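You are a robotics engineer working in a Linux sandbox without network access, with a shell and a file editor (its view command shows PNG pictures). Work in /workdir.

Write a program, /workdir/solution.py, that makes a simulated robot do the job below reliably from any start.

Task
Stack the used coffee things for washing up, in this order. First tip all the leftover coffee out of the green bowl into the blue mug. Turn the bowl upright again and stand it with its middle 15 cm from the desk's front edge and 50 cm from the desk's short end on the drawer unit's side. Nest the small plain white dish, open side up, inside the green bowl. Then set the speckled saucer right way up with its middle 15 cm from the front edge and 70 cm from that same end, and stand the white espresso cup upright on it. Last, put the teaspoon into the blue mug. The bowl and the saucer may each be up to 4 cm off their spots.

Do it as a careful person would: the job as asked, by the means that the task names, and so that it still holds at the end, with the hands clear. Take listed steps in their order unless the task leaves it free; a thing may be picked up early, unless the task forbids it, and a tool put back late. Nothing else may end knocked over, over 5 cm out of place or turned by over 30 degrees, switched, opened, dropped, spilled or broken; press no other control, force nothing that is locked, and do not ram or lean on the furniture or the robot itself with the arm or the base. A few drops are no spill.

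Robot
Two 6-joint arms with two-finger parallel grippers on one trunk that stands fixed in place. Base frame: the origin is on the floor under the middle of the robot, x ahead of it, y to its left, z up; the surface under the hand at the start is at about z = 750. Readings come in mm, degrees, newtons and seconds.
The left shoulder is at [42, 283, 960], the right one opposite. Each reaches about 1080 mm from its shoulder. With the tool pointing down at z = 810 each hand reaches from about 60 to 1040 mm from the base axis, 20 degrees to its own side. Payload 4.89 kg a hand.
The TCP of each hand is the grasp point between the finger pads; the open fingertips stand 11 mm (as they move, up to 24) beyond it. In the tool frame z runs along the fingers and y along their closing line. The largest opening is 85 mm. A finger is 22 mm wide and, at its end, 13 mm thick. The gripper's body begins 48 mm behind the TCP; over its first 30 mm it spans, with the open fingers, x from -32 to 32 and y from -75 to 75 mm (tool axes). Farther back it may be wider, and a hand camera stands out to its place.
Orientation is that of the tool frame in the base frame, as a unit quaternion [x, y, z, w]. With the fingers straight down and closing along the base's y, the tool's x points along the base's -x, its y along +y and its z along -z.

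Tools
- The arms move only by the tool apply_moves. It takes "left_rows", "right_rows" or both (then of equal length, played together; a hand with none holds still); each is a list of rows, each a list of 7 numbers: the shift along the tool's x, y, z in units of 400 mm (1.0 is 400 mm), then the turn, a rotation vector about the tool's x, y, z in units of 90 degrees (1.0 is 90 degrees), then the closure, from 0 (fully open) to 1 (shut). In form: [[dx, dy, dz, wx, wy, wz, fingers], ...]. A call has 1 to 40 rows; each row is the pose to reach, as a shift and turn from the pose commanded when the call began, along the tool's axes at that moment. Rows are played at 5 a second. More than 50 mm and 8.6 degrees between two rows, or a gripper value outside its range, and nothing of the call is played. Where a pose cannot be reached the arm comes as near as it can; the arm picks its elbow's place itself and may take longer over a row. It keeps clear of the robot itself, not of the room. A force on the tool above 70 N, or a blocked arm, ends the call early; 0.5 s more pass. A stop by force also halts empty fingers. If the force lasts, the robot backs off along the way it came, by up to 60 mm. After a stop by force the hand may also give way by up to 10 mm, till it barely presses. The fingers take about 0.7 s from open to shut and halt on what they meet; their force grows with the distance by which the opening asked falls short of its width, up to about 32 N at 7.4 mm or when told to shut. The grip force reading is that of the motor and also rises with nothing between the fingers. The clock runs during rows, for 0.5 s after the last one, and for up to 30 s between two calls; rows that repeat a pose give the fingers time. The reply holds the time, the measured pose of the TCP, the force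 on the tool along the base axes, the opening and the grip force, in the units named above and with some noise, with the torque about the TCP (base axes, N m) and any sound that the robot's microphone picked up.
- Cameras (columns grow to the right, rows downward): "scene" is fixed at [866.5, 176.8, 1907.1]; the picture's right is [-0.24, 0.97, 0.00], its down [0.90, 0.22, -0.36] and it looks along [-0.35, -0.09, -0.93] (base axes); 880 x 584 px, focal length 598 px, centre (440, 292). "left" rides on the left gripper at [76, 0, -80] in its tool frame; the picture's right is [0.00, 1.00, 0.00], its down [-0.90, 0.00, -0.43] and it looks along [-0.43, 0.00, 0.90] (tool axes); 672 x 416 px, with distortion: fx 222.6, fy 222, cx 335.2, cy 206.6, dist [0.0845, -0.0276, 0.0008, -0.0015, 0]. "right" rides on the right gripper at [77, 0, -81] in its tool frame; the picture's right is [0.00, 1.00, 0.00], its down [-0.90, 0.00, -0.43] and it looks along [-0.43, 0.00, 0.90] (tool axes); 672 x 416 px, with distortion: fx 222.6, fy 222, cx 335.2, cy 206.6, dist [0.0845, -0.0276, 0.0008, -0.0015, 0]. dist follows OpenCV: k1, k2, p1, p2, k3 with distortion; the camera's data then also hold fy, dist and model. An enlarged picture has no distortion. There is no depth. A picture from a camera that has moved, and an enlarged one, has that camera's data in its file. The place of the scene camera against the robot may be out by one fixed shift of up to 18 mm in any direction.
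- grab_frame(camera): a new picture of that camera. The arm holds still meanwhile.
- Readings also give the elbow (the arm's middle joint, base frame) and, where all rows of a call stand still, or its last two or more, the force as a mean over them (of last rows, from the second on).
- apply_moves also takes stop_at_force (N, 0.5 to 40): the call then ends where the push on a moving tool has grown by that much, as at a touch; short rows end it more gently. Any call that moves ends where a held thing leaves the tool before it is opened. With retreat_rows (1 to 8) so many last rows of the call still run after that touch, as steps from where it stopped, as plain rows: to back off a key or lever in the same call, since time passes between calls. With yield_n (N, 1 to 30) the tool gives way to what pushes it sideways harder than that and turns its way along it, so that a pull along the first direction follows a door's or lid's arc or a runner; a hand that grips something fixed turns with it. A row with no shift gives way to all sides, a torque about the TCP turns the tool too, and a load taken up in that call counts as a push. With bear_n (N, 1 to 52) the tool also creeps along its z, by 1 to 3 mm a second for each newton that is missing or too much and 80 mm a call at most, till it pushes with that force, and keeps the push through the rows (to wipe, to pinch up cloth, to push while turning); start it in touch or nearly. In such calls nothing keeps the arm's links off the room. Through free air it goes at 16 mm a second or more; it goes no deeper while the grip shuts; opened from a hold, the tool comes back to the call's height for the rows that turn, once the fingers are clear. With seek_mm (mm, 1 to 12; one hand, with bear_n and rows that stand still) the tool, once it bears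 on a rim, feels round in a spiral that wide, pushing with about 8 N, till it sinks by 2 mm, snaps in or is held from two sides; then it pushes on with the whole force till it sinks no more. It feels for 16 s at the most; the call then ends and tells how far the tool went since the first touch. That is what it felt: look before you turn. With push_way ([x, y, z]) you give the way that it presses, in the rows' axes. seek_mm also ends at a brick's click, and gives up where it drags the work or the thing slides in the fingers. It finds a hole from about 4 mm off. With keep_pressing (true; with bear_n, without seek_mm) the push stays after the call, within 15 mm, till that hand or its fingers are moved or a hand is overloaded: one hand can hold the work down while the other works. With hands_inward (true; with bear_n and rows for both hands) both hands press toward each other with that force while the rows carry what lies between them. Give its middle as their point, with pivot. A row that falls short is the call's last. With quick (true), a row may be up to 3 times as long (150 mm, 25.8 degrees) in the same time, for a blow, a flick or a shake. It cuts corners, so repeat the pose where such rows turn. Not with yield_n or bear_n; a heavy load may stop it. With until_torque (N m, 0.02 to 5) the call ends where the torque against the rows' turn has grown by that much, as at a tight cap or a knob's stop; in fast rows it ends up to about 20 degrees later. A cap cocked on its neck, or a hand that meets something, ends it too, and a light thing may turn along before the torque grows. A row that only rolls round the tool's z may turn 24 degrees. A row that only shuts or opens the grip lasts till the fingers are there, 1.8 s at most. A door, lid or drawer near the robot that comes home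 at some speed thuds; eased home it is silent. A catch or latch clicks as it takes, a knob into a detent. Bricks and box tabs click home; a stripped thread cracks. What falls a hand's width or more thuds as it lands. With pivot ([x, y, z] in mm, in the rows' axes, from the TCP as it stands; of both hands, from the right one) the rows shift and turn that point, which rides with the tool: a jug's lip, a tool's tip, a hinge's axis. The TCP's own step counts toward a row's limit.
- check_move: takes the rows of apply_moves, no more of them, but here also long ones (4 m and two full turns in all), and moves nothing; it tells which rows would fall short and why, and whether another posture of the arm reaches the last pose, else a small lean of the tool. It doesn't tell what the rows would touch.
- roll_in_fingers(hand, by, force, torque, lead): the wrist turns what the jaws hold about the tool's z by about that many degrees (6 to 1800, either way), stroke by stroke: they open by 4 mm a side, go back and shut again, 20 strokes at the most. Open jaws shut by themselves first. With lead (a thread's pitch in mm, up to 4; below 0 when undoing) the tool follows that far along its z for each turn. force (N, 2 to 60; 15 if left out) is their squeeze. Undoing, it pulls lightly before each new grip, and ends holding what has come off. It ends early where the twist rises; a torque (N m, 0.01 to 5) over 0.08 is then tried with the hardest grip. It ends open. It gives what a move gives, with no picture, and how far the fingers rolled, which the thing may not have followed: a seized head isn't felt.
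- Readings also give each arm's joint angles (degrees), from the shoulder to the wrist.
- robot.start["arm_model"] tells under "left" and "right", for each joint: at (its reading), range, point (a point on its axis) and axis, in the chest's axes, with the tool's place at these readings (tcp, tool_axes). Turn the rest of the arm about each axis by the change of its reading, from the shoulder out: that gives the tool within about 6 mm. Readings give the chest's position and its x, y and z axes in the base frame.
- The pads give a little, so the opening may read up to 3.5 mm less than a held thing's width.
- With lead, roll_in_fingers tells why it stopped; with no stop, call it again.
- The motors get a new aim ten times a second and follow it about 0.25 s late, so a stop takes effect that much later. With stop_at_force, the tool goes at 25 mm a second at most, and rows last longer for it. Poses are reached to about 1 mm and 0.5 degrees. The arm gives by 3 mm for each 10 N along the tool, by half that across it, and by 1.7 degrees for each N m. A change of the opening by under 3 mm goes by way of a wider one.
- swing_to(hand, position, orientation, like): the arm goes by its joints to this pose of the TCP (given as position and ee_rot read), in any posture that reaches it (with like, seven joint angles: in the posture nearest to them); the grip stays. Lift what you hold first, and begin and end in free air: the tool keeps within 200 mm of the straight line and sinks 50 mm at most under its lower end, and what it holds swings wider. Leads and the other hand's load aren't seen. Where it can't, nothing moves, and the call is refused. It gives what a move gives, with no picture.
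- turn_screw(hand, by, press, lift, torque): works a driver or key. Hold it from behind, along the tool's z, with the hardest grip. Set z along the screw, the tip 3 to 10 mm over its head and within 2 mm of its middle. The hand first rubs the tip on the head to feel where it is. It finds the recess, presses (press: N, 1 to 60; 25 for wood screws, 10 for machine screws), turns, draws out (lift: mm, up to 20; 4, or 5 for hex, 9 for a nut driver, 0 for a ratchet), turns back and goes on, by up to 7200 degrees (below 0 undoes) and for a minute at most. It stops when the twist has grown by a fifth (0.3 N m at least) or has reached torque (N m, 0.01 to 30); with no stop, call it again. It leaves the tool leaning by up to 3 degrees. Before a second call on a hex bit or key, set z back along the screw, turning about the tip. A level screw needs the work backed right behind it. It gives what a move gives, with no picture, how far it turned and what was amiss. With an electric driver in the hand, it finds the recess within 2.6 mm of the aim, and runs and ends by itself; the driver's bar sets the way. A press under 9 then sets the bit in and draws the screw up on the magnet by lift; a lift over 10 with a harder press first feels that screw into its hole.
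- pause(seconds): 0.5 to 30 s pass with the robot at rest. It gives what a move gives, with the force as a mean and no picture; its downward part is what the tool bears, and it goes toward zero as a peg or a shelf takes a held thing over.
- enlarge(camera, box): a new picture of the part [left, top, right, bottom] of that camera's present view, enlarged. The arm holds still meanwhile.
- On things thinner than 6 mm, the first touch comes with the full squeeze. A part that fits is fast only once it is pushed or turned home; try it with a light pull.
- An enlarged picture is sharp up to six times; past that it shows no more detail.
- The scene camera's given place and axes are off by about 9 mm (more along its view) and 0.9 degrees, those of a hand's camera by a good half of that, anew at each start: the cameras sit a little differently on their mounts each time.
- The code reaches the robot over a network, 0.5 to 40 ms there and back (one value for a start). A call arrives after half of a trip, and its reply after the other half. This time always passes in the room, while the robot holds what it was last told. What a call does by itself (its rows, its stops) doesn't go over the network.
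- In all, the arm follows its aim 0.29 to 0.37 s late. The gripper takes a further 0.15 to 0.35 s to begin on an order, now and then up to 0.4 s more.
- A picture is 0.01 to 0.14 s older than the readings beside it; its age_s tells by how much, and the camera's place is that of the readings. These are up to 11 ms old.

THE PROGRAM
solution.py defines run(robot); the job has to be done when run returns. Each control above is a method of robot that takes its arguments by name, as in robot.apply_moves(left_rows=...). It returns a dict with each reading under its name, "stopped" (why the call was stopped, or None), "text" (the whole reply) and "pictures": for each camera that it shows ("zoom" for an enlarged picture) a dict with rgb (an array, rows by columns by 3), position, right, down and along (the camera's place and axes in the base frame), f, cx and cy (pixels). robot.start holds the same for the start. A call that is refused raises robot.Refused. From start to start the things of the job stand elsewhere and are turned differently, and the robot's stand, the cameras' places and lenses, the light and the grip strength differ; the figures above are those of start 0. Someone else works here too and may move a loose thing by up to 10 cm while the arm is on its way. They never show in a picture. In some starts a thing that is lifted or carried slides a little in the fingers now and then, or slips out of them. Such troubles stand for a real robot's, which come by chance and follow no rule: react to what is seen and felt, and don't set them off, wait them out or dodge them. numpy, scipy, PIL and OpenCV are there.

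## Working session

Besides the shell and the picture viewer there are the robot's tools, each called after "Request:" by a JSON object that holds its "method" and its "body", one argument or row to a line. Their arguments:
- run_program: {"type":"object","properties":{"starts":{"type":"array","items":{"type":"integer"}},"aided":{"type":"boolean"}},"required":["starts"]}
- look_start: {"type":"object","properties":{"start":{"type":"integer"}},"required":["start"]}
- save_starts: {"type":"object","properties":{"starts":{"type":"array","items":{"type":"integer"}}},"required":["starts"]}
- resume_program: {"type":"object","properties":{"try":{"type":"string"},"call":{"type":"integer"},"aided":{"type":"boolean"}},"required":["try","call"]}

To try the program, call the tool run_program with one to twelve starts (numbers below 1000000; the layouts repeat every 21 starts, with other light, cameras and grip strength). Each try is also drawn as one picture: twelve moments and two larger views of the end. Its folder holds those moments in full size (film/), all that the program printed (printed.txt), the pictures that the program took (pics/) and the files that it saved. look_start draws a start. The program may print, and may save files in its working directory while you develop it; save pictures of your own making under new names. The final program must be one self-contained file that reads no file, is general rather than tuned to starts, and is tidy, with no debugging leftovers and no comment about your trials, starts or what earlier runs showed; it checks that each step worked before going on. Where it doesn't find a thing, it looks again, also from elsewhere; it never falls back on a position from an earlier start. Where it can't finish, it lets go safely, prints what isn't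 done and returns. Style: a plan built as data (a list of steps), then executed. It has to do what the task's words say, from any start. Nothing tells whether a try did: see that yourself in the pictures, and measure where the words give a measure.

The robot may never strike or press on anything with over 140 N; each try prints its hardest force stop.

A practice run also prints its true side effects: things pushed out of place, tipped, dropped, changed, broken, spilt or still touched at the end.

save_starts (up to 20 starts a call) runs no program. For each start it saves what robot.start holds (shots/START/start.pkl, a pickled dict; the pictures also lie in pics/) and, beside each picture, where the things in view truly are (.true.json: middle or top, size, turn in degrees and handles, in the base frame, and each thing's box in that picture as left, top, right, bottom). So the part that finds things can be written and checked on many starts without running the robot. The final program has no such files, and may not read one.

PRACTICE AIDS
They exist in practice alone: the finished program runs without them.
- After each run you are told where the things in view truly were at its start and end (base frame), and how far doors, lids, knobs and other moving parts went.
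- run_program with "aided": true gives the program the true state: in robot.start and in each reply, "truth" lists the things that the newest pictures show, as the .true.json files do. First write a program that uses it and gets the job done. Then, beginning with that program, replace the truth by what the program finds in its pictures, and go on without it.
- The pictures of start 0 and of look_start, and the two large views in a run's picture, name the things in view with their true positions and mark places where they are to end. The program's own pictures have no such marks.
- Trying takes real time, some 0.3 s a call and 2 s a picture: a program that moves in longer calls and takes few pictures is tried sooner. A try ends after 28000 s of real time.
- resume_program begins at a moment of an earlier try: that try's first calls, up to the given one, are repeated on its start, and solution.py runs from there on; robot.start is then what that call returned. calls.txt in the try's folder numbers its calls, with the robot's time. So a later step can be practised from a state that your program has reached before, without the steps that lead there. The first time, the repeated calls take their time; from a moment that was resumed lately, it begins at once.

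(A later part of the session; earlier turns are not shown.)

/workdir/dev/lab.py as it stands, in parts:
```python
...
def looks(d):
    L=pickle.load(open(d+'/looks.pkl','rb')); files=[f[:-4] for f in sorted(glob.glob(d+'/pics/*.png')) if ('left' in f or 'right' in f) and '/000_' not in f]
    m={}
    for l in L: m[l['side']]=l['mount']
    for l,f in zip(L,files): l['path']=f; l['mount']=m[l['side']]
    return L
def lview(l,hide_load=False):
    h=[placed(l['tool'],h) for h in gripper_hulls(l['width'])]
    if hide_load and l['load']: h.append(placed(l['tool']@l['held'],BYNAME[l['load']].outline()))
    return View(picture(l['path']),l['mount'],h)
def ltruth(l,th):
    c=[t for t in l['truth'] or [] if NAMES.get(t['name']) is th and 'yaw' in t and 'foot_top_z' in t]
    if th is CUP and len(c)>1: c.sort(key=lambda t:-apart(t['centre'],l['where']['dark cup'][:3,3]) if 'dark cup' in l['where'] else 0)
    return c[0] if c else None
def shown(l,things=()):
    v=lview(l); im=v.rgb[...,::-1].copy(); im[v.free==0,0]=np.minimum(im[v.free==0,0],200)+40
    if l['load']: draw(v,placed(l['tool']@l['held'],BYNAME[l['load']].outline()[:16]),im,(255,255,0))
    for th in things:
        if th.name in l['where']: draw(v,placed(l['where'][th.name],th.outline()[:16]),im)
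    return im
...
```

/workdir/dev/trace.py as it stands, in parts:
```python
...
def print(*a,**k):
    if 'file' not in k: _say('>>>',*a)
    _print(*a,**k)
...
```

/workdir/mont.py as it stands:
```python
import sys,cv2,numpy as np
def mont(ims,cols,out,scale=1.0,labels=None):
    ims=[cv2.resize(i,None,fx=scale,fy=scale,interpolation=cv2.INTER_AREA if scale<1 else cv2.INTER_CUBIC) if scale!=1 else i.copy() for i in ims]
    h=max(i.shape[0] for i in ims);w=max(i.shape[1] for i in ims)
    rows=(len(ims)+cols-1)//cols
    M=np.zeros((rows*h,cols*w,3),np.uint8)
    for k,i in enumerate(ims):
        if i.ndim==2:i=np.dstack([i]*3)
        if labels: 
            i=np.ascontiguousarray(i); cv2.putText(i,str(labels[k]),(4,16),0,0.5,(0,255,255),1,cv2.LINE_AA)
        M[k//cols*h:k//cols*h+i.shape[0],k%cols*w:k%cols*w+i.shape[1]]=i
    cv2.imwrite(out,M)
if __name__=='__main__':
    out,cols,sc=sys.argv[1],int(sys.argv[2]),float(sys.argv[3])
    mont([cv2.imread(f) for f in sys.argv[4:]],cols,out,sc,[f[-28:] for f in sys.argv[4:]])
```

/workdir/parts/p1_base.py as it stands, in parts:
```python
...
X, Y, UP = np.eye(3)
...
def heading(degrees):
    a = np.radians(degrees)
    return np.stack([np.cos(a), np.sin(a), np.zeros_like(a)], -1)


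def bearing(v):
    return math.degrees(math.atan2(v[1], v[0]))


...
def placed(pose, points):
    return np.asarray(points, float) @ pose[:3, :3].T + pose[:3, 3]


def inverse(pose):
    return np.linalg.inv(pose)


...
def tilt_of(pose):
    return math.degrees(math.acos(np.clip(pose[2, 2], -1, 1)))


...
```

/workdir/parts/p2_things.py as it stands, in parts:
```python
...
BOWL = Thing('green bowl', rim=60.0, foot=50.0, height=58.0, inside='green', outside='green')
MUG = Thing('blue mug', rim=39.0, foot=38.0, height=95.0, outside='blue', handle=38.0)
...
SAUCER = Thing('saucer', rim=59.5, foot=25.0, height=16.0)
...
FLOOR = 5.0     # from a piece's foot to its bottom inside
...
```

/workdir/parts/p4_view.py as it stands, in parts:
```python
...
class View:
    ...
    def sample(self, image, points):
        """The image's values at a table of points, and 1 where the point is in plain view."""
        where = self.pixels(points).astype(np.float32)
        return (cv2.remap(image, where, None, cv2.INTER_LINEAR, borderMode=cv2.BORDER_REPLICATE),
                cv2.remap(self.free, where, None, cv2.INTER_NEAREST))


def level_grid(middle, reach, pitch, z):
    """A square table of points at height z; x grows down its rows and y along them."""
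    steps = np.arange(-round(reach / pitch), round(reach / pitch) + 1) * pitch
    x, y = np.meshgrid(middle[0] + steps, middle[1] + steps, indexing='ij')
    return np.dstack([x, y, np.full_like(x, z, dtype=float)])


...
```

```bash
cd /workdir; echo == 17; grep -E "find|hold|>>>|corner|mount" runs/019_start17/trace.txt | cut -c1-130 | head -26; echo == 43;  grep -E "hold|is_empty|find blue" runs/019_start43/trace.txt | cut -c1-130|head; echo == 28; awk '/grip saucer/{f=1} f' runs/019_start28/trace.txt | cut -c1-130 | head -48; echo == 35; awk '/grip espresso/{f=1} f' runs/019_start35/trace.txt | cut -c1-130 | head -42
```

```text
== 17
   2.4 corner [345.8, 609.8]
  12.2 mount [-3.28, 4.97, 9.45, 0.02, -0.18, -0.11]
  27.9 mount [-3.75, -4.43, 8.56, -0.31, 0.47, -0.34]
  27.9 corner [347.2, 602.2]
  27.9 find green bowl look 6 1.7s ([670.4, 4.8, 750.0], 0) err [0.4, -0.2] yaw 90 tilt 0
  27.9 find blue mug look 6 1.6s ([388.4, -303.4, 750.0], 30) err [0.0, -0.2] yaw 1 tilt 0
  27.9 find white dish look 6 1.5s ([995.8, 36.4, 750.0], 0) err [-2.2, -0.6] yaw 22 tilt 0
  27.9 find saucer look 6 1.7s ([795.0, -124.7, 750.0], 0) err [0.0, 0.3] yaw 90 tilt 0
  27.9 find espresso cup look 6 1.6s ([944.6, -200.9, 750.0], -80) err [3.1, 1.4] yaw -2 tilt 0
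  27.9 find dark cup look 6 1.6s ([925.2, -95.8, 750.0], -160) 
  27.9 find teaspoon look 6 5.3s ([801.5, -11.2, 750.0], -27) err [1.5, -1.2] yaw 1 tilt 0
  54.0 find green bowl look 7 0.0s ([671.0, 3.9, 750.0], 0) err [1.0, -1.1] yaw 90 tilt 0
  61.5 hold green bowl look 8 off [-0.8, 1.3, 3.2] tilt 2.0 err [0.2, -0.7, 1.2] tilt 2.0 true 2
  70.1 hold green bowl look 9 off [-0.7, -0.1, 2.7] tilt 1.1 err [1.1, -0.3, 0.7] tilt 40.3 true 40
  70.1 find blue mug look 10 0.0s None 
  76.0 find blue mug look 11 0.0s ([389.2, -303.1, 750.0], 30) err [0.8, 0.1] yaw 1 tilt 0
  76.0 >>> tip the coffee out of the green bowl into the blue mug: the blue mug is not where it was
  77.7 hold green bowl look 12 off [-0.6, 0.9, 3.1] tilt 2.1 err [-0.5, 0.2, 1.3] tilt 1.4 true 1
  83.4 hold green bowl look 13 off [-0.5, 0.3, 2.9] tilt 1.0 err [1.1, -0.1, 1.9] tilt 40.7 true 40
  83.4 find blue mug look 14 0.0s None 
  89.2 find blue mug look 15 0.0s ([389.5, -302.8, 750.0], 30) err [1.1, 0.4] yaw 1 tilt 0
  89.2 >>> tip the coffee out of the green bowl into the blue mug: the blue mug is not where it was
  90.8 hold green bowl look 16 off [-0.5, -0.0, 2.9] tilt 2.3 err [0.0, 0.8, 1.7] tilt 1.7 true 1
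  96.6 hold green bowl look 17 off [0.0, 0.5, 3.0] tilt 0.9 err [0.7, 0.6, 2.3] tilt 40.3 true 39
  96.6 find blue mug look 18 0.0s None 
 102.5 find blue mug look 19 0.0s ([389.3, -302.8, 750.0], 30) err [1.0, 0.4] yaw 1 tilt 0
== 43
  28.3 find blue mug look 6 1.4s ([438.8, -278.3, 750.0], 40) err [2.1, 0.1] yaw -1 tilt 0
  61.9 hold green bowl look 8 off [-0.1, 1.9, 3.6] tilt 1.9 err [0.3, -1.9, 1.1] tilt 1.7 true 2
  69.8 hold green bowl look 9 off [0.2, -0.9, 4.7] tilt 1.9 err [2.1, 0.1, 2.3] tilt 41.0 true 40
  69.8 find blue mug look 10 0.0s ([440.5, -279.7, 750.0], 40) err [3.8, -1.2] yaw -1 tilt 0
  89.9 hold green bowl look 11 off [0.1, -0.3, 4.4] tilt 1.8 err [0.8, 1.4, 2.2] tilt 0.6 true 2
  89.9 is_empty False
  93.8 hold green bowl look 12 off [-0.2, 0.1, 3.9] tilt 1.0 err [1.9, -0.3, 1.3] tilt 39.6 true 38
  93.8 find blue mug look 13 0.0s ([439.8, -279.0, 750.0], 40) err [3.2, -0.5] yaw -1 tilt 0
 114.0 hold green bowl look 14 off [-0.2, -0.4, 4.2] tilt 1.9 err [1.3, 0.6, 1.7] tilt 1.2 true 1
 114.0 is_empty False
== 28
 140.7 grip saucer left # 1 spin 105.0 0.2s
 145.4     l apply 18 [717.0, 77.0, 862.0] w 40.4 ff 0.1 F [0.7, -0.5, 1.3] 
 145.4 find saucer look 19 0.0s ([745.2, -24.4, 750.0], 0) err [0.2, 0.6] yaw 90 tilt 0
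 147.2     l apply 5 [726.0, 46.0, 799.0] w 40.4 ff 0.1 F [0.0, 0.2, -0.5] 
 148.9     l apply 7 [726.0, 46.0, 787.0] w 40.4 ff 0.1 F [-0.1, -0.4, 2.1] stopped in row 6 (left hand): the force on the tool ch
 151.1     l apply 8 [731.0, 28.0, 790.0] w 40.4 ff 0.2 F [0.0, 0.7, 1.2] 
 152.6     l apply 1 [731.0, 28.0, 790.0] w 2.7 ff 25.2 F [0.0, -1.1, 1.3] 
 155.0     l apply 9 [732.0, 28.0, 844.0] w 0.3 ff 23.1 F [0.7, 0.2, -0.1] 
 156.5     l apply 1 [732.0, 28.0, 844.0] w 39.9 ff 0.0 F [-0.7, -0.6, 0.3] 
 156.5 >>> stand the saucer 15 cm from the front edge and 70 cm from the end: the saucer is not in the fingers
 160.1     l apply 7 [731.0, 27.0, 880.0] w 39.9 ff 0.1 F [1.0, -0.5, -1.0] 
 162.7     l apply 9 [467.0, 4.0, 940.0] w 39.9 ff 0.2 F [0.4, 0.9, 0.6] 
 162.7 find saucer look 21 0.1s None 
 165.0     l apply 7 [515.0, 42.0, 924.0] w 39.9 ff 0.0 F [0.0, 0.7, -0.1] 
 165.0 find saucer look 22 0.1s None 
 165.0 grip saucer left # 1 spin 0.0 0.2s
 168.0     l apply 10 [721.0, 71.0, 864.0] w 39.9 ff 0.2 F [-0.7, -0.3, -0.1] 
 168.0 find saucer look 23 0.0s ([745.1, -19.9, 750.0], 105) err [0.1, 0.1] yaw -165 tilt 0
 168.0 grip saucer left # 1 spin 0.0 0.2s
 169.2     l apply 1 [717.0, 83.0, 862.0] w 39.9 ff 0.1 F [0.8, 0.6, 0.6] 
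 169.2 find saucer look 24 0.1s ([745.4, -19.3, 750.0], 105) err [0.4, 0.7] yaw -165 tilt 0
 171.0     l apply 5 [726.0, 52.0, 798.0] w 39.9 ff 0.1 F [-0.4, 0.8, 0.0] 
 172.8     l apply 7 [726.0, 52.0, 787.0] w 39.9 ff 0.0 F [0.4, -0.4, -0.2] stopped in row 6 (left hand): the force on the tool ch
 175.0     l apply 8 [732.0, 33.0, 789.0] w 39.9 ff 0.1 F [0.0, 0.0, -0.1] 
 176.5     l apply 1 [732.0, 33.0, 789.0] w 0.2 ff 24.9 F [-0.5, -0.3, 0.3] 
 177.9     l apply 1 [732.0, 33.0, 789.0] w 40.0 ff 0.1 F [-0.3, 0.3, -0.1] 
 177.9 >>> stand the saucer 15 cm from the front edge and 70 cm from the end: the saucer is not in the fingers
 182.7     l apply 13 [731.0, 33.0, 880.0] w 40.0 ff 0.0 F [-0.4, -0.1, -0.1] 
 185.9     l apply 12 [427.0, 23.0, 940.0] w 40.0 ff 0.0 F [-0.3, -0.2, 0.3] 
 185.9 find saucer look 25 0.1s None 
 188.8     l apply 10 [448.0, -75.0, 924.0] w 40.0 ff 0.1 F [0.7, 0.5, 0.7] 
 188.8 find saucer look 26 0.1s None 
 188.8 grip saucer left # 1 spin 0.0 0.2s
 193.8     l apply 19 [718.0, 77.0, 862.0] w 40.0 ff 0.1 F [-0.7, 0.1, -0.7] 
 193.8 find saucer look 27 0.1s ([761.3, -112.6, 750.0], 105) err [0.3, 1.4] yaw -165 tilt 0
 193.8 grip saucer left # 1 spin 0.0 0.1s
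 195.8     l apply 5 [734.0, -9.0, 863.0] w 40.0 ff 0.1 F [-0.3, 0.2, -0.6] 
 195.8 find saucer look 28 0.0s ([761.2, -112.8, 750.0], 105) err [0.2, 1.2] yaw -165 tilt 0
 197.8     l apply 6 [743.0, -43.0, 799.0] w 40.0 ff 0.0 F [-0.6, -0.6, 0.6] 
 199.6     l apply 7 [742.0, -43.0, 787.0] w 39.4 ff 0.1 F [0.0, -0.7, 0.8] stopped in row 6 (left hand): the force on the tool ch
 201.9     l apply 8 [747.0, -60.0, 790.0] w 39.9 ff 0.2 F [0.1, 0.0, -0.2] 
 203.3     l apply 1 [747.0, -61.0, 791.0] w 1.9 ff 24.9 F [-0.8, -1.3, 1.4] 
 206.2     l apply 9 [747.0, -61.0, 844.0] w 0.0 ff 24.9 F [0.1, -0.2, -0.8] stopped in row 9 (left hand): the held thing left the
 206.2 >>> stand the saucer 15 cm from the front edge and 70 cm from the end: stopped in row 9 (left hand): the held thing left th
 207.7     l pause 0 [747.0, -61.0, 844.0] w 0.0 ff 25.2 F [-0.9, 0.5, -0.6] 
 209.3     l apply 1 [747.0, -61.0, 844.0] w 39.8 ff 0.1 F [-0.4, 0.0, 0.2] 
 211.3     l apply 7 [747.0, -61.0, 881.0] w 39.8 ff 0.1 F [0.4, 0.3, 0.0] 
 215.6     l apply 17 [389.0, 349.0, 1100.0] w 39.8 ff 0.1 F [0.0, 0.1, 0.7] 
== 35
 174.8 grip espresso cup right # 1 spin 180 0.2s
 178.4     l apply 12 [389.0, 348.0, 1102.0] w 39.9 ff 0.1 F [0.7, -0.1, 0.2] 
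 183.6     r apply 21 [904.0, -112.0, 911.0] w 80.3 ff 0.0 F [-0.2, 0.6, 1.7] 
 183.6 find espresso cup look 23 0.0s ([917.3, -91.2, 750.0], -130) err [-0.4, -0.3] yaw 0 tilt 0
 185.6     r apply 6 [908.0, -101.0, 834.0] w 80.3 ff 0.0 F [-0.3, -0.9, 0.3] 
 188.2     r apply 7 [918.0, -92.0, 794.0] w 80.3 ff 0.1 F [0.8, 0.2, -0.7] 
 190.3     r apply 1 [918.0, -92.0, 795.0] w 59.9 ff 35.8 F [-0.5, -0.4, 0.3] 
 191.9     r apply 5 [918.0, -92.0, 819.0] w 59.9 ff 35.8 F [-0.5, 0.3, -1.4] 
 191.9 hold espresso cup look 24 off [0.2, 0.0, 0.5] tilt 1.3 err [-0.6, -0.1, 1.9] tilt 1.4 true 0
 197.5     r apply 22 [482.0, 33.0, 899.0] w 59.9 ff 36.0 F [-0.6, -0.2, -0.9] 
 197.5 find saucer look 25 0.0s ([500.7, 3.7, 750.0], 165) err [-0.3, 0.7] yaw -166 tilt 0
 199.7     r apply 6 [504.0, 4.0, 829.0] w 59.9 ff 35.8 F [-1.0, 0.1, 0.4] 
 199.7 hold espresso cup look 26 off [0.4, 0.0, 0.3] tilt 1.3 err [-0.5, -0.0, 1.4] tilt 0.3 true 2
 200.7     r apply 1 [502.0, 2.0, 829.0] w 59.9 ff 35.7 F [0.6, -0.1, -1.3] 
 202.9     r apply 7 [502.0, 2.0, 800.0] w 59.9 ff 35.9 F [0.5, 1.0, 1.3] stopped in row 7 (right hand): the force on the tool cha
 204.4     r apply 1 [502.0, 2.0, 800.0] w 79.9 ff 0.0 F [0.7, 0.4, 0.5] 
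 206.5     r apply 7 [507.0, -8.0, 840.0] w 79.9 ff 0.1 F [-0.1, -0.1, -0.6] 
 208.3     r apply 6 [517.0, -24.0, 917.0] w 79.9 ff 0.1 F [0.1, 0.3, 0.4] 
 209.4     r apply 1 [516.0, -21.0, 944.0] w 79.9 ff 0.1 F [0.1, 0.1, 0.6] 
 209.4 find espresso cup look 27 0.1s ([501.0, 2.9, 755.0], 5) err [0.8, -0.6] yaw 66 tilt 0
 209.4 >>> done: stand the espresso cup in the saucer
 209.4 grip teaspoon left # 15 spin 0.0 1.2s
 215.4     r apply 19 [330.0, -559.0, 1122.0] w 79.9 ff 0.0 F [-0.2, 0.3, 0.3] 
 219.9     l apply 18 [906.0, 96.0, 869.0] w 23.5 ff 0.1 F [0.5, -0.6, 0.0] 
 219.9 find teaspoon look 28 0.8s ([885.6, 85.4, 750.0], -176) err [-1.4, 0.4] yaw 0 tilt 0
 222.7     l apply 6 [903.0, 89.0, 791.0] w 23.5 ff 0.1 F [-0.4, 0.1, 0.7] 
 224.8     l apply 8 [904.0, 90.0, 776.0] w 23.5 ff 0.0 F [0.3, -0.7, 0.7] stopped in row 8 (left hand): the force on the tool cha
 225.7     l apply 1 [903.0, 90.0, 778.0] w 23.5 ff 0.0 F [-0.3, 0.6, 0.7] 
 227.2     l apply 1 [903.0, 90.0, 779.0] w 7.4 ff 34.9 F [0.1, 0.4, 0.6] 
 228.8     l apply 5 [903.0, 90.0, 803.0] w 7.4 ff 35.9 F [-0.4, 0.2, -0.4] 
 235.1     l apply 26 [464.0, -230.0, 965.0] w 7.4 ff 35.8 F [0.5, -0.5, -0.1] 
 235.1 find blue mug look 30 0.0s ([385.5, -203.2, 750.0], -10) err [-0.7, 1.8] yaw -1 tilt 0
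 239.2     l apply 16 [383.0, -198.0, 956.0] w 7.4 ff 35.0 F [-0.1, 0.0, -0.8] 
 241.3     l apply 7 [378.0, -196.0, 919.0] w 7.4 ff 35.2 F [0.6, -0.6, 0.0] 
 244.2     l apply 10 [378.0, -198.0, 871.0] w 7.4 ff 35.5 F [-0.2, 0.0, -0.8] 
 244.2 >>> put the teaspoon into the blue mug: the left hand fell short of its aim
 245.7     l pause 0 [378.0, -198.0, 871.0] w 7.4 ff 35.0 F [-0.3, 0.6, 0.1] 
 252.1     l apply 24 [416.0, -132.0, 910.0] w 7.4 ff 35.8 F [-0.1, 0.1, -0.8] 
 252.1 find blue mug look 32 0.0s ([387.4, -203.4, 750.0], -10) err [1.2, 1.7] yaw -1 tilt 0
 257.7     l apply 23 [385.0, -198.0, 958.0] w 7.4 ff 35.6 F [-0.2, 0.3, 0.7] 
 259.8     l apply 7 [380.0, -197.0, 919.0] w 7.4 ff 35.9 F [-0.6, 0.8, 0.3] 
 262.6     l apply 9 [380.0, -197.0, 872.0] w 7.4 ff 35.7 F [0.6, -0.1, 0.1] 
```

```bash
cd /workdir; python - <<'EOF'
exec(open('/workdir/dev/lab.py').read())
A=looks('runs/019_start17'); B=looks('runs/019_start43')
mont([shown(A[9],[MUG]),shown(A[11],[MUG]),shown(A[16],[MUG]),shown(B[8]),shown(B[11]),shown(B[15])],3,'v/a.png',0.75)
EOF
```

```text
(no output)
```

View /workdir/v/a.png

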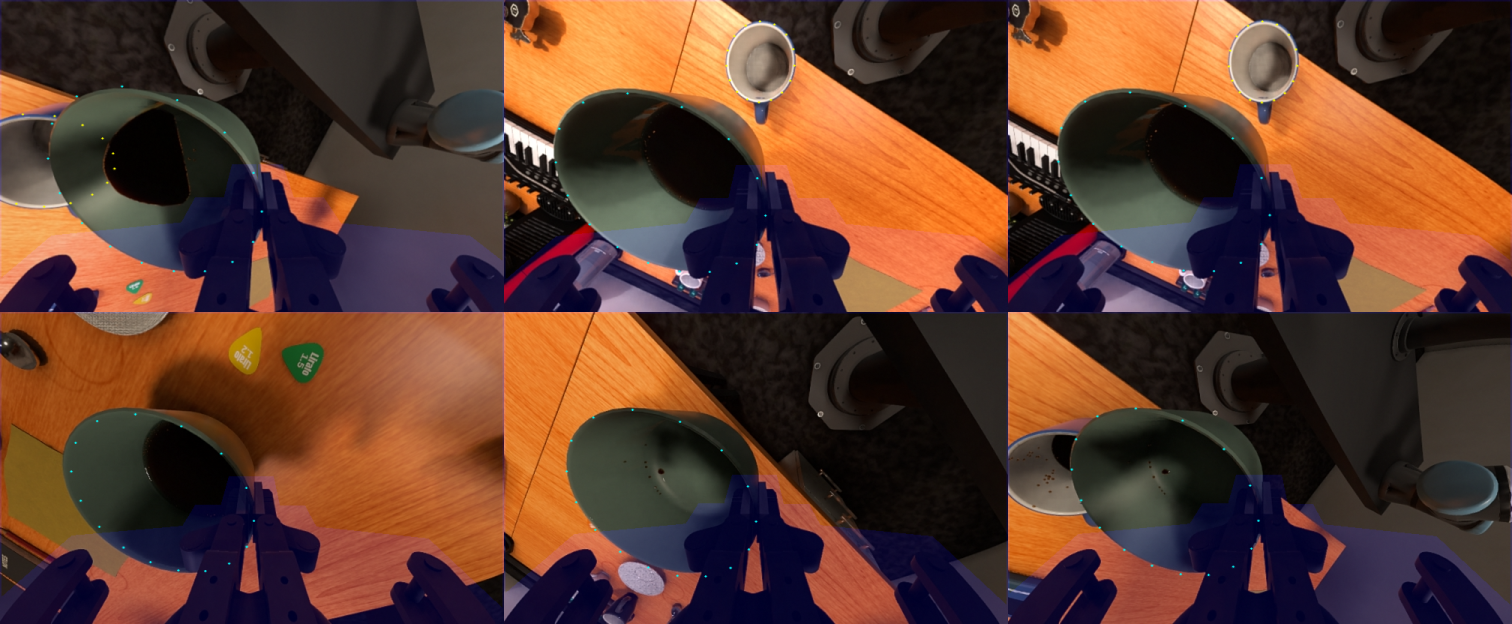

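```bash
cd /workdir; cat > dev/t19.py <<'EOF'
exec(open('/workdir/dev/lab.py').read())
for d in sys.argv[1:]:
  for i,l in enumerate(looks(d)):
    if l['load']=='saucer' and l['truth']:
        t=ltruth(l,SAUCER)
        if t:
            c=placed(inverse(l['tool']),t['centre']); print(d[-10:],i,'saucer in tool',c.round(1),'tilt',t['tilt'],'w',l['width'],t['foot_top_z'],l['tool'][2,3].round())
    if l['load']=='green bowl' and tilt_of(l['tool']@l['held'])<10 and 0:
        v=lview(l); pose=l['tool']@l['held']; bowl=BOWL
        eye = placed(inverse(pose), v.eye); bottom = level_grid([0, 0], bowl.foot, 2, FLOOR + 2)
        at_rim = bottom + (eye - bottom) * (bowl.height - FLOOR) / (eye[2] - FLOOR)
        rgb, seen = v.sample(np.float32(v.rgb), placed(pose, bottom))
        seen = ((seen > 0) & (np.linalg.norm(bottom[..., :2], axis=-1) < bowl.foot - 12)& (np.linalg.norm(at_rim[..., :2], axis=-1) < bowl.rim - 7))
        far = heading(bearing(-eye) + np.arange(-60, 61, 5.0)[None]) * (bowl.rim - 6) + UP * (bowl.height - 14)
        print(d[-10:],i,np.median(rgb[seen],0),np.percentile(rgb[seen],15,axis=0),np.median(v.sample(np.float32(v.rgb),placed(pose,far))[0][0],0).round())
EOF
python dev/t19.py runs/018_start4 runs/019_*; sed -i 's/<10 and 0:/<10:/' dev/t19.py; python dev/t19.py runs/018_start4 runs/019_* | grep -v saucer; grep -n "" runs/019_start35/calls.txt | awk '$2>238 && $2<246'; grep -n "" runs/019_start28/calls.txt | awk '$2>144 && $2<150'
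```

```text
018_start4 23 saucer in tool [ -1.7 -11.5  73.8] tilt 22 w 1.5 [771.0, 839.0] 844.0
018_start4 24 saucer in tool [ -1.9 -10.   73.4] tilt 22 w 1.5 [773.0, 842.0] 846.0
19_start28 20 saucer in tool [-0.6  9.  81.6] tilt 42 w 0.3 [729.0, 838.0] 844.0
19_start28 29 saucer in tool [-1.2 28.8 98.9] tilt 0 w 0.0 [750.0, 766.0] 844.0
19_start35 20 saucer in tool [ -0.1 -12.6  72.5] tilt 20 w 1.9 [775.0, 840.0] 844.0
19_start35 21 saucer in tool [  0.4 -12.3  72.9] tilt 20 w 1.9 [779.0, 845.0] 849.0
018_start4 8 [4.373047  1.2597656 1.       ] [3.3640625  0.57968754 0.4921875 ] [38. 45. 33.]
018_start4 11 [ 87.328125 101.88623   82.819336] [61.75601  73.16367  58.309963] [25. 28. 20.]
018_start4 12 [ 93.70996 103.62891  80.94922] [78.7751  87.15898 67.7167 ] [60. 67. 51.]
19_start17 8 [5.0878906 1.5292969 1.       ] [2.9105468  0.25234377 0.14296876] [28. 28. 19.]
19_start17 11 [9.        4.375     2.9892578] [7.536279 3.219043 2.0625  ] [86. 97. 80.]
19_start17 12 [7.513672  3.8100586 2.5      ] [6.3125978 2.90625   1.7902832] [77. 87. 71.]
19_start17 15 [7.7558594 3.7607422 2.4702148] [6.53125   2.8183594 1.7851562] [79. 91. 74.]
19_start17 16 [7.6308594 3.6992188 2.4921875] [6.304297  2.8171875 1.6911134] [77. 88. 72.]
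19_start17 19 [7.6728516 3.7504883 2.5      ] [6.422119  2.8633301 1.7207031] [77. 88. 72.]
19_start17 20 [8.        3.9794922 2.625    ] [6.875     3.        1.8758789] [80. 90. 73.]
19_start28 8 [4.       2.019043 1.315918] [3.0634766 1.15625   0.75     ] [33. 42. 34.]
19_start28 11 [58.804688 73.3125   65.34375 ] [29.758791 38.88672  33.798832] [18. 24. 19.]
19_start28 12 [56.38672  67.921875 56.867188] [43.345314 52.181835 42.94746 ] [34. 41. 34.]
19_start35 8 [7.1933594 2.8139648 1.75     ] [5.52793    2.         0.88022465] [36. 43. 34.]
19_start35 11 [87.15137 98.90625 82.375  ] [66.50313  76.275    63.002148] [77. 89. 73.]
19_start35 12 [83.6875  92.125   75.53125] [67.71016  74.245705 59.516407] [70. 77. 63.]
19_start43 8 [3.8173828  1.2773438  0.83935547] [2.53125    0.5        0.19140625] [16. 19. 13.]
19_start43 11 [59.601562 66.22266  53.03125 ] [24.571095 28.200195 20.681835] [59. 67. 53.]
19_start43 14 [58.964844 65.96484  52.5     ] [27.823439 31.953125 23.808594] [57. 65. 52.]
19_start43 17 [59.024414 66.09375  52.734375] [30.385939 34.30625  26.045704] [55. 61. 48.]
113:113 239.2 s apply_moves
114:114 241.3 s apply_moves
115:115 244.2 s apply_moves
116:116 245.7 s pause
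117:117 245.8 s grab_frame
64:64 145.4 s apply_moves
65:65 145.4 s grab_frame
66:66 147.2 s apply_moves
67:67 148.9 s apply_moves
```

```bash
cd /workdir; ls; wc -l parts/*; cat build.sh; cat dev/ed.py
```

```text
build.sh
dev
mont.py
parts
pics
runs
shots
show_true.py
solution.py
start0
v
  105 parts/p1_base.py
   65 parts/p2_things.py
  118 parts/p3_arm.py
  155 parts/p4_view.py
  235 parts/p5_see.py
  143 parts/p6_hand.py
   84 parts/p7_grips.py
  302 parts/p8_cell.py
  175 parts/p9_plan.py
 1382 total
#!/bin/sh
cd /workdir; cat parts/p*.py > solution.py
for f in "$@"; do cat dev/$f.py >> solution.py; done
python -c "import ast;ast.parse(open('solution.py').read())"
def sub(p,old,new):
    p='/workdir/'+p; s=open(p).read(); assert s.count(old)>=1,(p,old); open(p,'w').write(s.replace(old,new))
def between(p,a,b,new):
    p='/workdir/'+p; s=open(p).read(); i=s.index(a); j=s.index(b,i) if b else len(s); open(p,'w').write(s[:i]+new+s[j:])
P1,P2,P3,P4,P5,P6,P7,P8,P9=['parts/'+n for n in ('p1_base.py','p2_things.py','p3_arm.py','p4_view.py','p5_see.py','p6_hand.py','p7_grips.py','p8_cell.py','p9_plan.py')]
```

```bash
cd /workdir; cat parts/p1_base.py parts/p2_things.py parts/p3_arm.py
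```

```text
"""Stack the used coffee things for washing up.

The job is the list PLAN at the end of this file; run() works through it.
Lengths are in mm and angles in degrees, in the robot's base frame.  A pose is a
4 x 4 matrix; a thing's pose has its origin under its middle and z up its axis.
"""
import contextlib
import copy
import itertools
import math
from dataclasses import dataclass
from functools import partial

import cv2
import numpy as np
from scipy.ndimage import gaussian_filter
from scipy.optimize import least_squares
from scipy.spatial.transform import Rotation, Slerp

DESK_Z = 750.0
FULL_OPENING = 85.0
X, Y, UP = np.eye(3)


class Trouble(Exception):
    """Something was not as it should be; the step is taken up again."""


# ---------------------------------------------------------------- geometry

def unit(v):
    v = np.asarray(v, float)
    return v / np.linalg.norm(v, axis=-1, keepdims=True)


def heading(degrees):
    a = np.radians(degrees)
    return np.stack([np.cos(a), np.sin(a), np.zeros_like(a)], -1)


def bearing(v):
    return math.degrees(math.atan2(v[1], v[0]))


def wrapped(degrees):
    return (degrees + 180.0) % 360.0 - 180.0


def apart(a, b):
    """Level distance between two points."""
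    return math.hypot(a[0] - b[0], a[1] - b[1])


def at(point):
    pose = np.eye(4)
    pose[:3, 3] = point
    return pose


def turn(axis, degrees):
    pose = np.eye(4)
    pose[:3, :3] = Rotation.from_rotvec(np.asarray(axis, float) * math.radians(degrees)).as_matrix()
    return pose


def frame(origin, y, z):
    pose = at(origin)
    pose[:3, :3] = np.column_stack([np.cross(y, z), y, z])
    return pose


def placed(pose, points):
    return np.asarray(points, float) @ pose[:3, :3].T + pose[:3, 3]


def inverse(pose):
    return np.linalg.inv(pose)


def angle_between(a, b):
    """Angle of the turn from pose(s) a to pose(s) b."""
    trace = np.sum(a[..., :3, :3] * b[..., :3, :3], axis=(-1, -2))
    return np.degrees(np.arccos(np.clip((trace - 1) / 2, -1, 1)))


def tilt_of(pose):
    return math.degrees(math.acos(np.clip(pose[2, 2], -1, 1)))


def blend(poses, knots, where):
    """Poses between the given ones, which stand at the rising values `knots`."""
    poses = np.asarray(poses)
    out = np.tile(np.eye(4), (len(where), 1, 1))
    out[:, :3, :3] = Slerp(knots, Rotation.from_matrix(poses[:, :3, :3]))(where).as_matrix()
    for i in range(3):
        out[:, i, 3] = np.interp(where, knots, poses[:, i, 3])
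    return out


def line(a, b):
    """Closely spaced poses on the straight way from a to b."""
    count = max(np.linalg.norm(b[:3, 3] - a[:3, 3]) / 15, angle_between(a, b) / 4)
    return blend([a, b], [0, 1], np.linspace(0, 1, int(count) + 2))


# ---------------------------------------------------------------- the things and the room

@dataclass(frozen=True)
class Thing:
    """A round piece of crockery: outer radii at rim and foot, and how far a handle stands out."""
    name: str
    rim: float
    foot: float
    height: float
    inside: str = 'white'
    outside: str = 'white'
    handle: float = 0.0

    def outline(self):
        """Points round its rim and foot, and on its handle, which lies along x."""
        ring = heading(np.arange(0, 360, 22.5))
        grip = X * (self.rim + self.handle) + UP * self.height / 2
        return np.vstack([ring * self.rim + UP * self.height, ring * self.foot, [0, 0, 0], grip])

    def posts(self, pose):
        """Upright tubes (x, y, radius, half the wall's thickness, top) that hold it where it stands."""
        top = pose[2, 3] + self.height
        grips = placed(pose, np.outer([0.2, 0.5, 0.8], X * self.handle) + X * self.rim)
        return [[*pose[:2, 3], self.rim - 2, 2, top]] + [[*p[:2], 0, 8, top - 5] for p in grips if self.handle]


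@dataclass(frozen=True)
class Spoon:
    """Its x runs from the end of its handle to the tip of its bowl."""
    name: str
    length: float
    height: float

    def outline(self):
        return np.outer(np.linspace(-0.5, 0.5, 11), X * self.length) + UP * self.height / 3

    def posts(self, pose):
        return [[*p[:2], 0, 15 if i > 6 else 8, p[2] + self.height * 2 / 3]
                for i, p in enumerate(placed(pose, self.outline()))]


BOWL = Thing('green bowl', rim=60.0, foot=50.0, height=58.0, inside='green', outside='green')
MUG = Thing('blue mug', rim=39.0, foot=38.0, height=95.0, outside='blue', handle=38.0)
DISH = Thing('white dish', rim=47.5, foot=43.0, height=31.0)
SAUCER = Thing('saucer', rim=59.5, foot=25.0, height=16.0)
CUP = Thing('espresso cup', rim=30.5, foot=20.0, height=56.5, handle=24.0)
DARK_CUP = Thing('dark cup', rim=30.5, foot=20.0, height=56.5, outside='dark', handle=24.0)
SPOON = Spoon('teaspoon', length=140.0, height=14.0)
FLOOR = 5.0     # from a piece's foot to its bottom inside

# Tall parts of the room to keep out of.  Each is a range of depth behind the desk's front
# edge, of distance from its end on the drawer side, and of height over its top.
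KEEP_OUT = {
    'glass jug': [(615, 745), (265, 445), (0, 225)],
    'lamp shade': [(400, 570), (75, 245), (325, 800)],
    'lamp post': [(560, 780), (20, 220), (0, 800)],
    'wall shelf': [(630, 900), (-200, 2000), (560, 1200)],
    'back wall': [(800, 900), (-200, 2000), (0, 1200)],
    'side wall': [(-500, 900), (-300, -130), (0, 1200)],
    'coffee machine': [(550, 900), (970, 1400), (0, 260)],
    'instruments': [(0, 600), (1090, 2000), (0, 70)],
    'monitor': [(450, 900), (1400, 2000), (0, 600)],
}


# ---------------------------------------------------------------- the arms

def fingertip(opening):
    """How far the fingertips stand beyond the TCP; they swing forward as they shut."""
    return math.sqrt(57.5 ** 2 - (opening / 2 - 5.7) ** 2) - 33.0


def finger_balls(opening):
    """Balls (x, y, z, radius) round the fingers and their links, in the tool frame."""
    half, tip = opening / 2, fingertip(opening)
    one_side = np.array([[0, half + 4, tip - 8, 10], [0, half + 6, tip - 26, 11],
                         [0, half + 33, -8.5 - 0.3 * opening, 7], [0, half + 27, tip - 54, 13],
                         [0, 45 + opening / 5, -50, 13], [0, 58, -70, 20]])
    return np.vstack([one_side, one_side * [1, -1, 1, 1]])


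HAND_BALLS = np.array([[0, 0, -80, 34], [0, 0, -110, 42], [0, 0, -155, 42], [0, 0, -205, 44],
                       [0, 0, -260, 48], [80, 0, -92, 28], [50, 0, -118, 22]], float)
BALLS_BEFORE_FINGERS = 12 + len(HAND_BALLS)
CAMERA = np.array([76.5, 0, -80.5])


def carried(poses, balls):
    """Balls given in the tool frame, in the base frame for each of the poses."""
    centres = balls[:, :3] @ poses[:, :3, :3].transpose(0, 2, 1) + poses[:, None, :3, 3]
    return np.concatenate([centres, np.broadcast_to(balls[:, 3:], (len(poses), len(balls), 1))], -1)


class Arm:
    """Closed-form kinematics of one arm, elbow up, with sizes from the robot's own model."""

    JOINTS = [0, 1, 3, 4, 5, 6]

    def __init__(self, start, side):
        model = start['arm_model'][side]
        chest = at(start['chest position'])
        point = placed(chest, model['point'])[self.JOINTS]
        axis = unit(np.array(model['axis'])[self.JOINTS])
        tool = frame(placed(chest, model['tcp']), *unit(model['tool_axes'])[1:])
        across = axis[1]
        wrist = point[5] + axis[5] * ((point[4] - point[5]) @ axis[5])
        self.shoulder = np.array([point[0, 0], point[0, 1], point[1, 2]])
        self.offsets = (np.array([point[1], point[2], wrist]) - self.shoulder) @ across
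        self.upper, self.fore = np.linalg.norm(np.cross(point[2:4] - point[1:3], across), axis=1)
        self.link = np.linalg.norm(wrist - point[4])
        self.hand = np.linalg.norm(tool[:3, 3] - wrist)
        self.sign = np.sign([axis[0] @ UP, 1, axis[2] @ across, axis[3] @ across,
                             axis[4] @ (wrist - point[4]), axis[5] @ tool[:3, 2]])
        self.range = np.array(model['range'])[self.JOINTS]
        self.zero = np.array(model['at'])[self.JOINTS] - self.sign * self._angles(tool[None])[0]

    def _angles(self, poses):
        z = poses[:, :3, 2]
        wrist = poses[:, :3, 3] - self.hand * z - self.shoulder
        with np.errstate(invalid='ignore', divide='ignore'):
            swing = (np.arctan2(wrist[:, 1], wrist[:, 0])
                     - np.arcsin(self.offsets[2] / np.hypot(wrist[:, 0], wrist[:, 1])))
            out = heading(np.degrees(swing))
            across = np.cross(UP, out)
            link = unit(np.cross(z, across))
            end = wrist - self.link * link
            far, high = np.sum(end * out, 1), end[:, 2]
            bend = np.arccos((far ** 2 + high ** 2 - self.upper ** 2 - self.fore ** 2)
                             / (2 * self.upper * self.fore))
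            lift = np.arctan2(-high, far) - np.arctan2(self.fore * np.sin(bend),
                                                       self.upper + self.fore * np.cos(bend))
            pitch = np.arctan2(-link[:, 2], np.sum(link * out, 1)) - lift - bend
            yaw = -np.arccos(np.sum(z * across, 1))
            x = poses[:, :3, 0]
            roll = np.arctan2(np.sum(x * np.cross(z, link), 1), np.sum(x * link, 1))
        return np.degrees(np.column_stack([swing, lift, bend, pitch, yaw, roll]))

    def joints(self, poses):
        """Joint readings for each pose; NaN where it is out of reach."""
        middle = self.range.mean(1)
        return middle + wrapped(self.zero + self.sign * self._angles(poses) - middle)

    def balls(self, joints):
        """Balls round the links between shoulder and wrist."""
        angles = (joints - self.zero) * self.sign
        out = heading(angles[:, 0])
        slopes = np.radians(np.cumsum(angles[:, 1:4], 1)).T[:, :, None]
        upper, fore, link = out * np.cos(slopes) - UP * np.sin(slopes)
        elbow = self.shoulder + self.upper * upper
        end = elbow + self.fore * fore
        inner, outer, wrist = (offset * np.cross(UP, out) for offset in self.offsets)
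        parts = [(self.shoulder + inner + t * (elbow - self.shoulder), 62) for t in (0.5, 0.75, 1)]
        parts += [(elbow + outer, 66)]
        parts += [(elbow + outer + t * (end - elbow), 48) for t in (0.2, 0.4, 0.6, 0.8)]
        parts += [(end + t * wrist, 48) for t in (-0.1, 0.45)]
        parts += [(end + wrist + t * link, 48) for t in (-20, 45)]
        return np.stack([np.column_stack([p, np.full(len(p), r)]) for p, r in parts], 1)

    def ease(self, joints):
        """Degrees left before a joint's stop, a stretched elbow or a straight wrist."""
        stops = np.minimum(joints - self.range[:, 0], self.range[:, 1] - joints).min(1)
        straight = np.minimum(np.abs(joints[:, 4]), 180 - np.abs(joints[:, 4])) - 12
        return np.nan_to_num(np.minimum.reduce([stops, straight, joints[:, 2] - 12]), nan=-99.0)


class Obstacles:
    """What an arm has to keep clear of: posts (upright tubes), boxes and balls."""

    def __init__(self, posts, boxes, balls):
        self.posts, self.boxes, self.balls = posts, boxes, balls

    def gap(self, balls):
        """The least gap for each row of balls."""
        p, radius = balls[:, :, None, :3].astype(np.float32), balls[:, :, 3]
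        gaps = [np.linalg.norm(p - self.balls[:, :3], axis=-1) - self.balls[:, 3],
                np.linalg.norm(p - np.clip(p, self.boxes[:, 0], self.boxes[:, 1]), axis=-1)]
        x, y, tube, wall, top = np.float32(self.posts.T)
        aside, above = np.abs(np.hypot(p[..., 0] - x, p[..., 1] - y) - tube) - wall, p[..., 2] - top
        gaps.append(np.hypot(np.maximum(aside, 0), np.maximum(above, 0))
                    + np.minimum(np.maximum(aside, above), 0))
        return np.nan_to_num((np.concatenate(gaps, -1).min(-1) - radius).min(-1), nan=-99.0)
```

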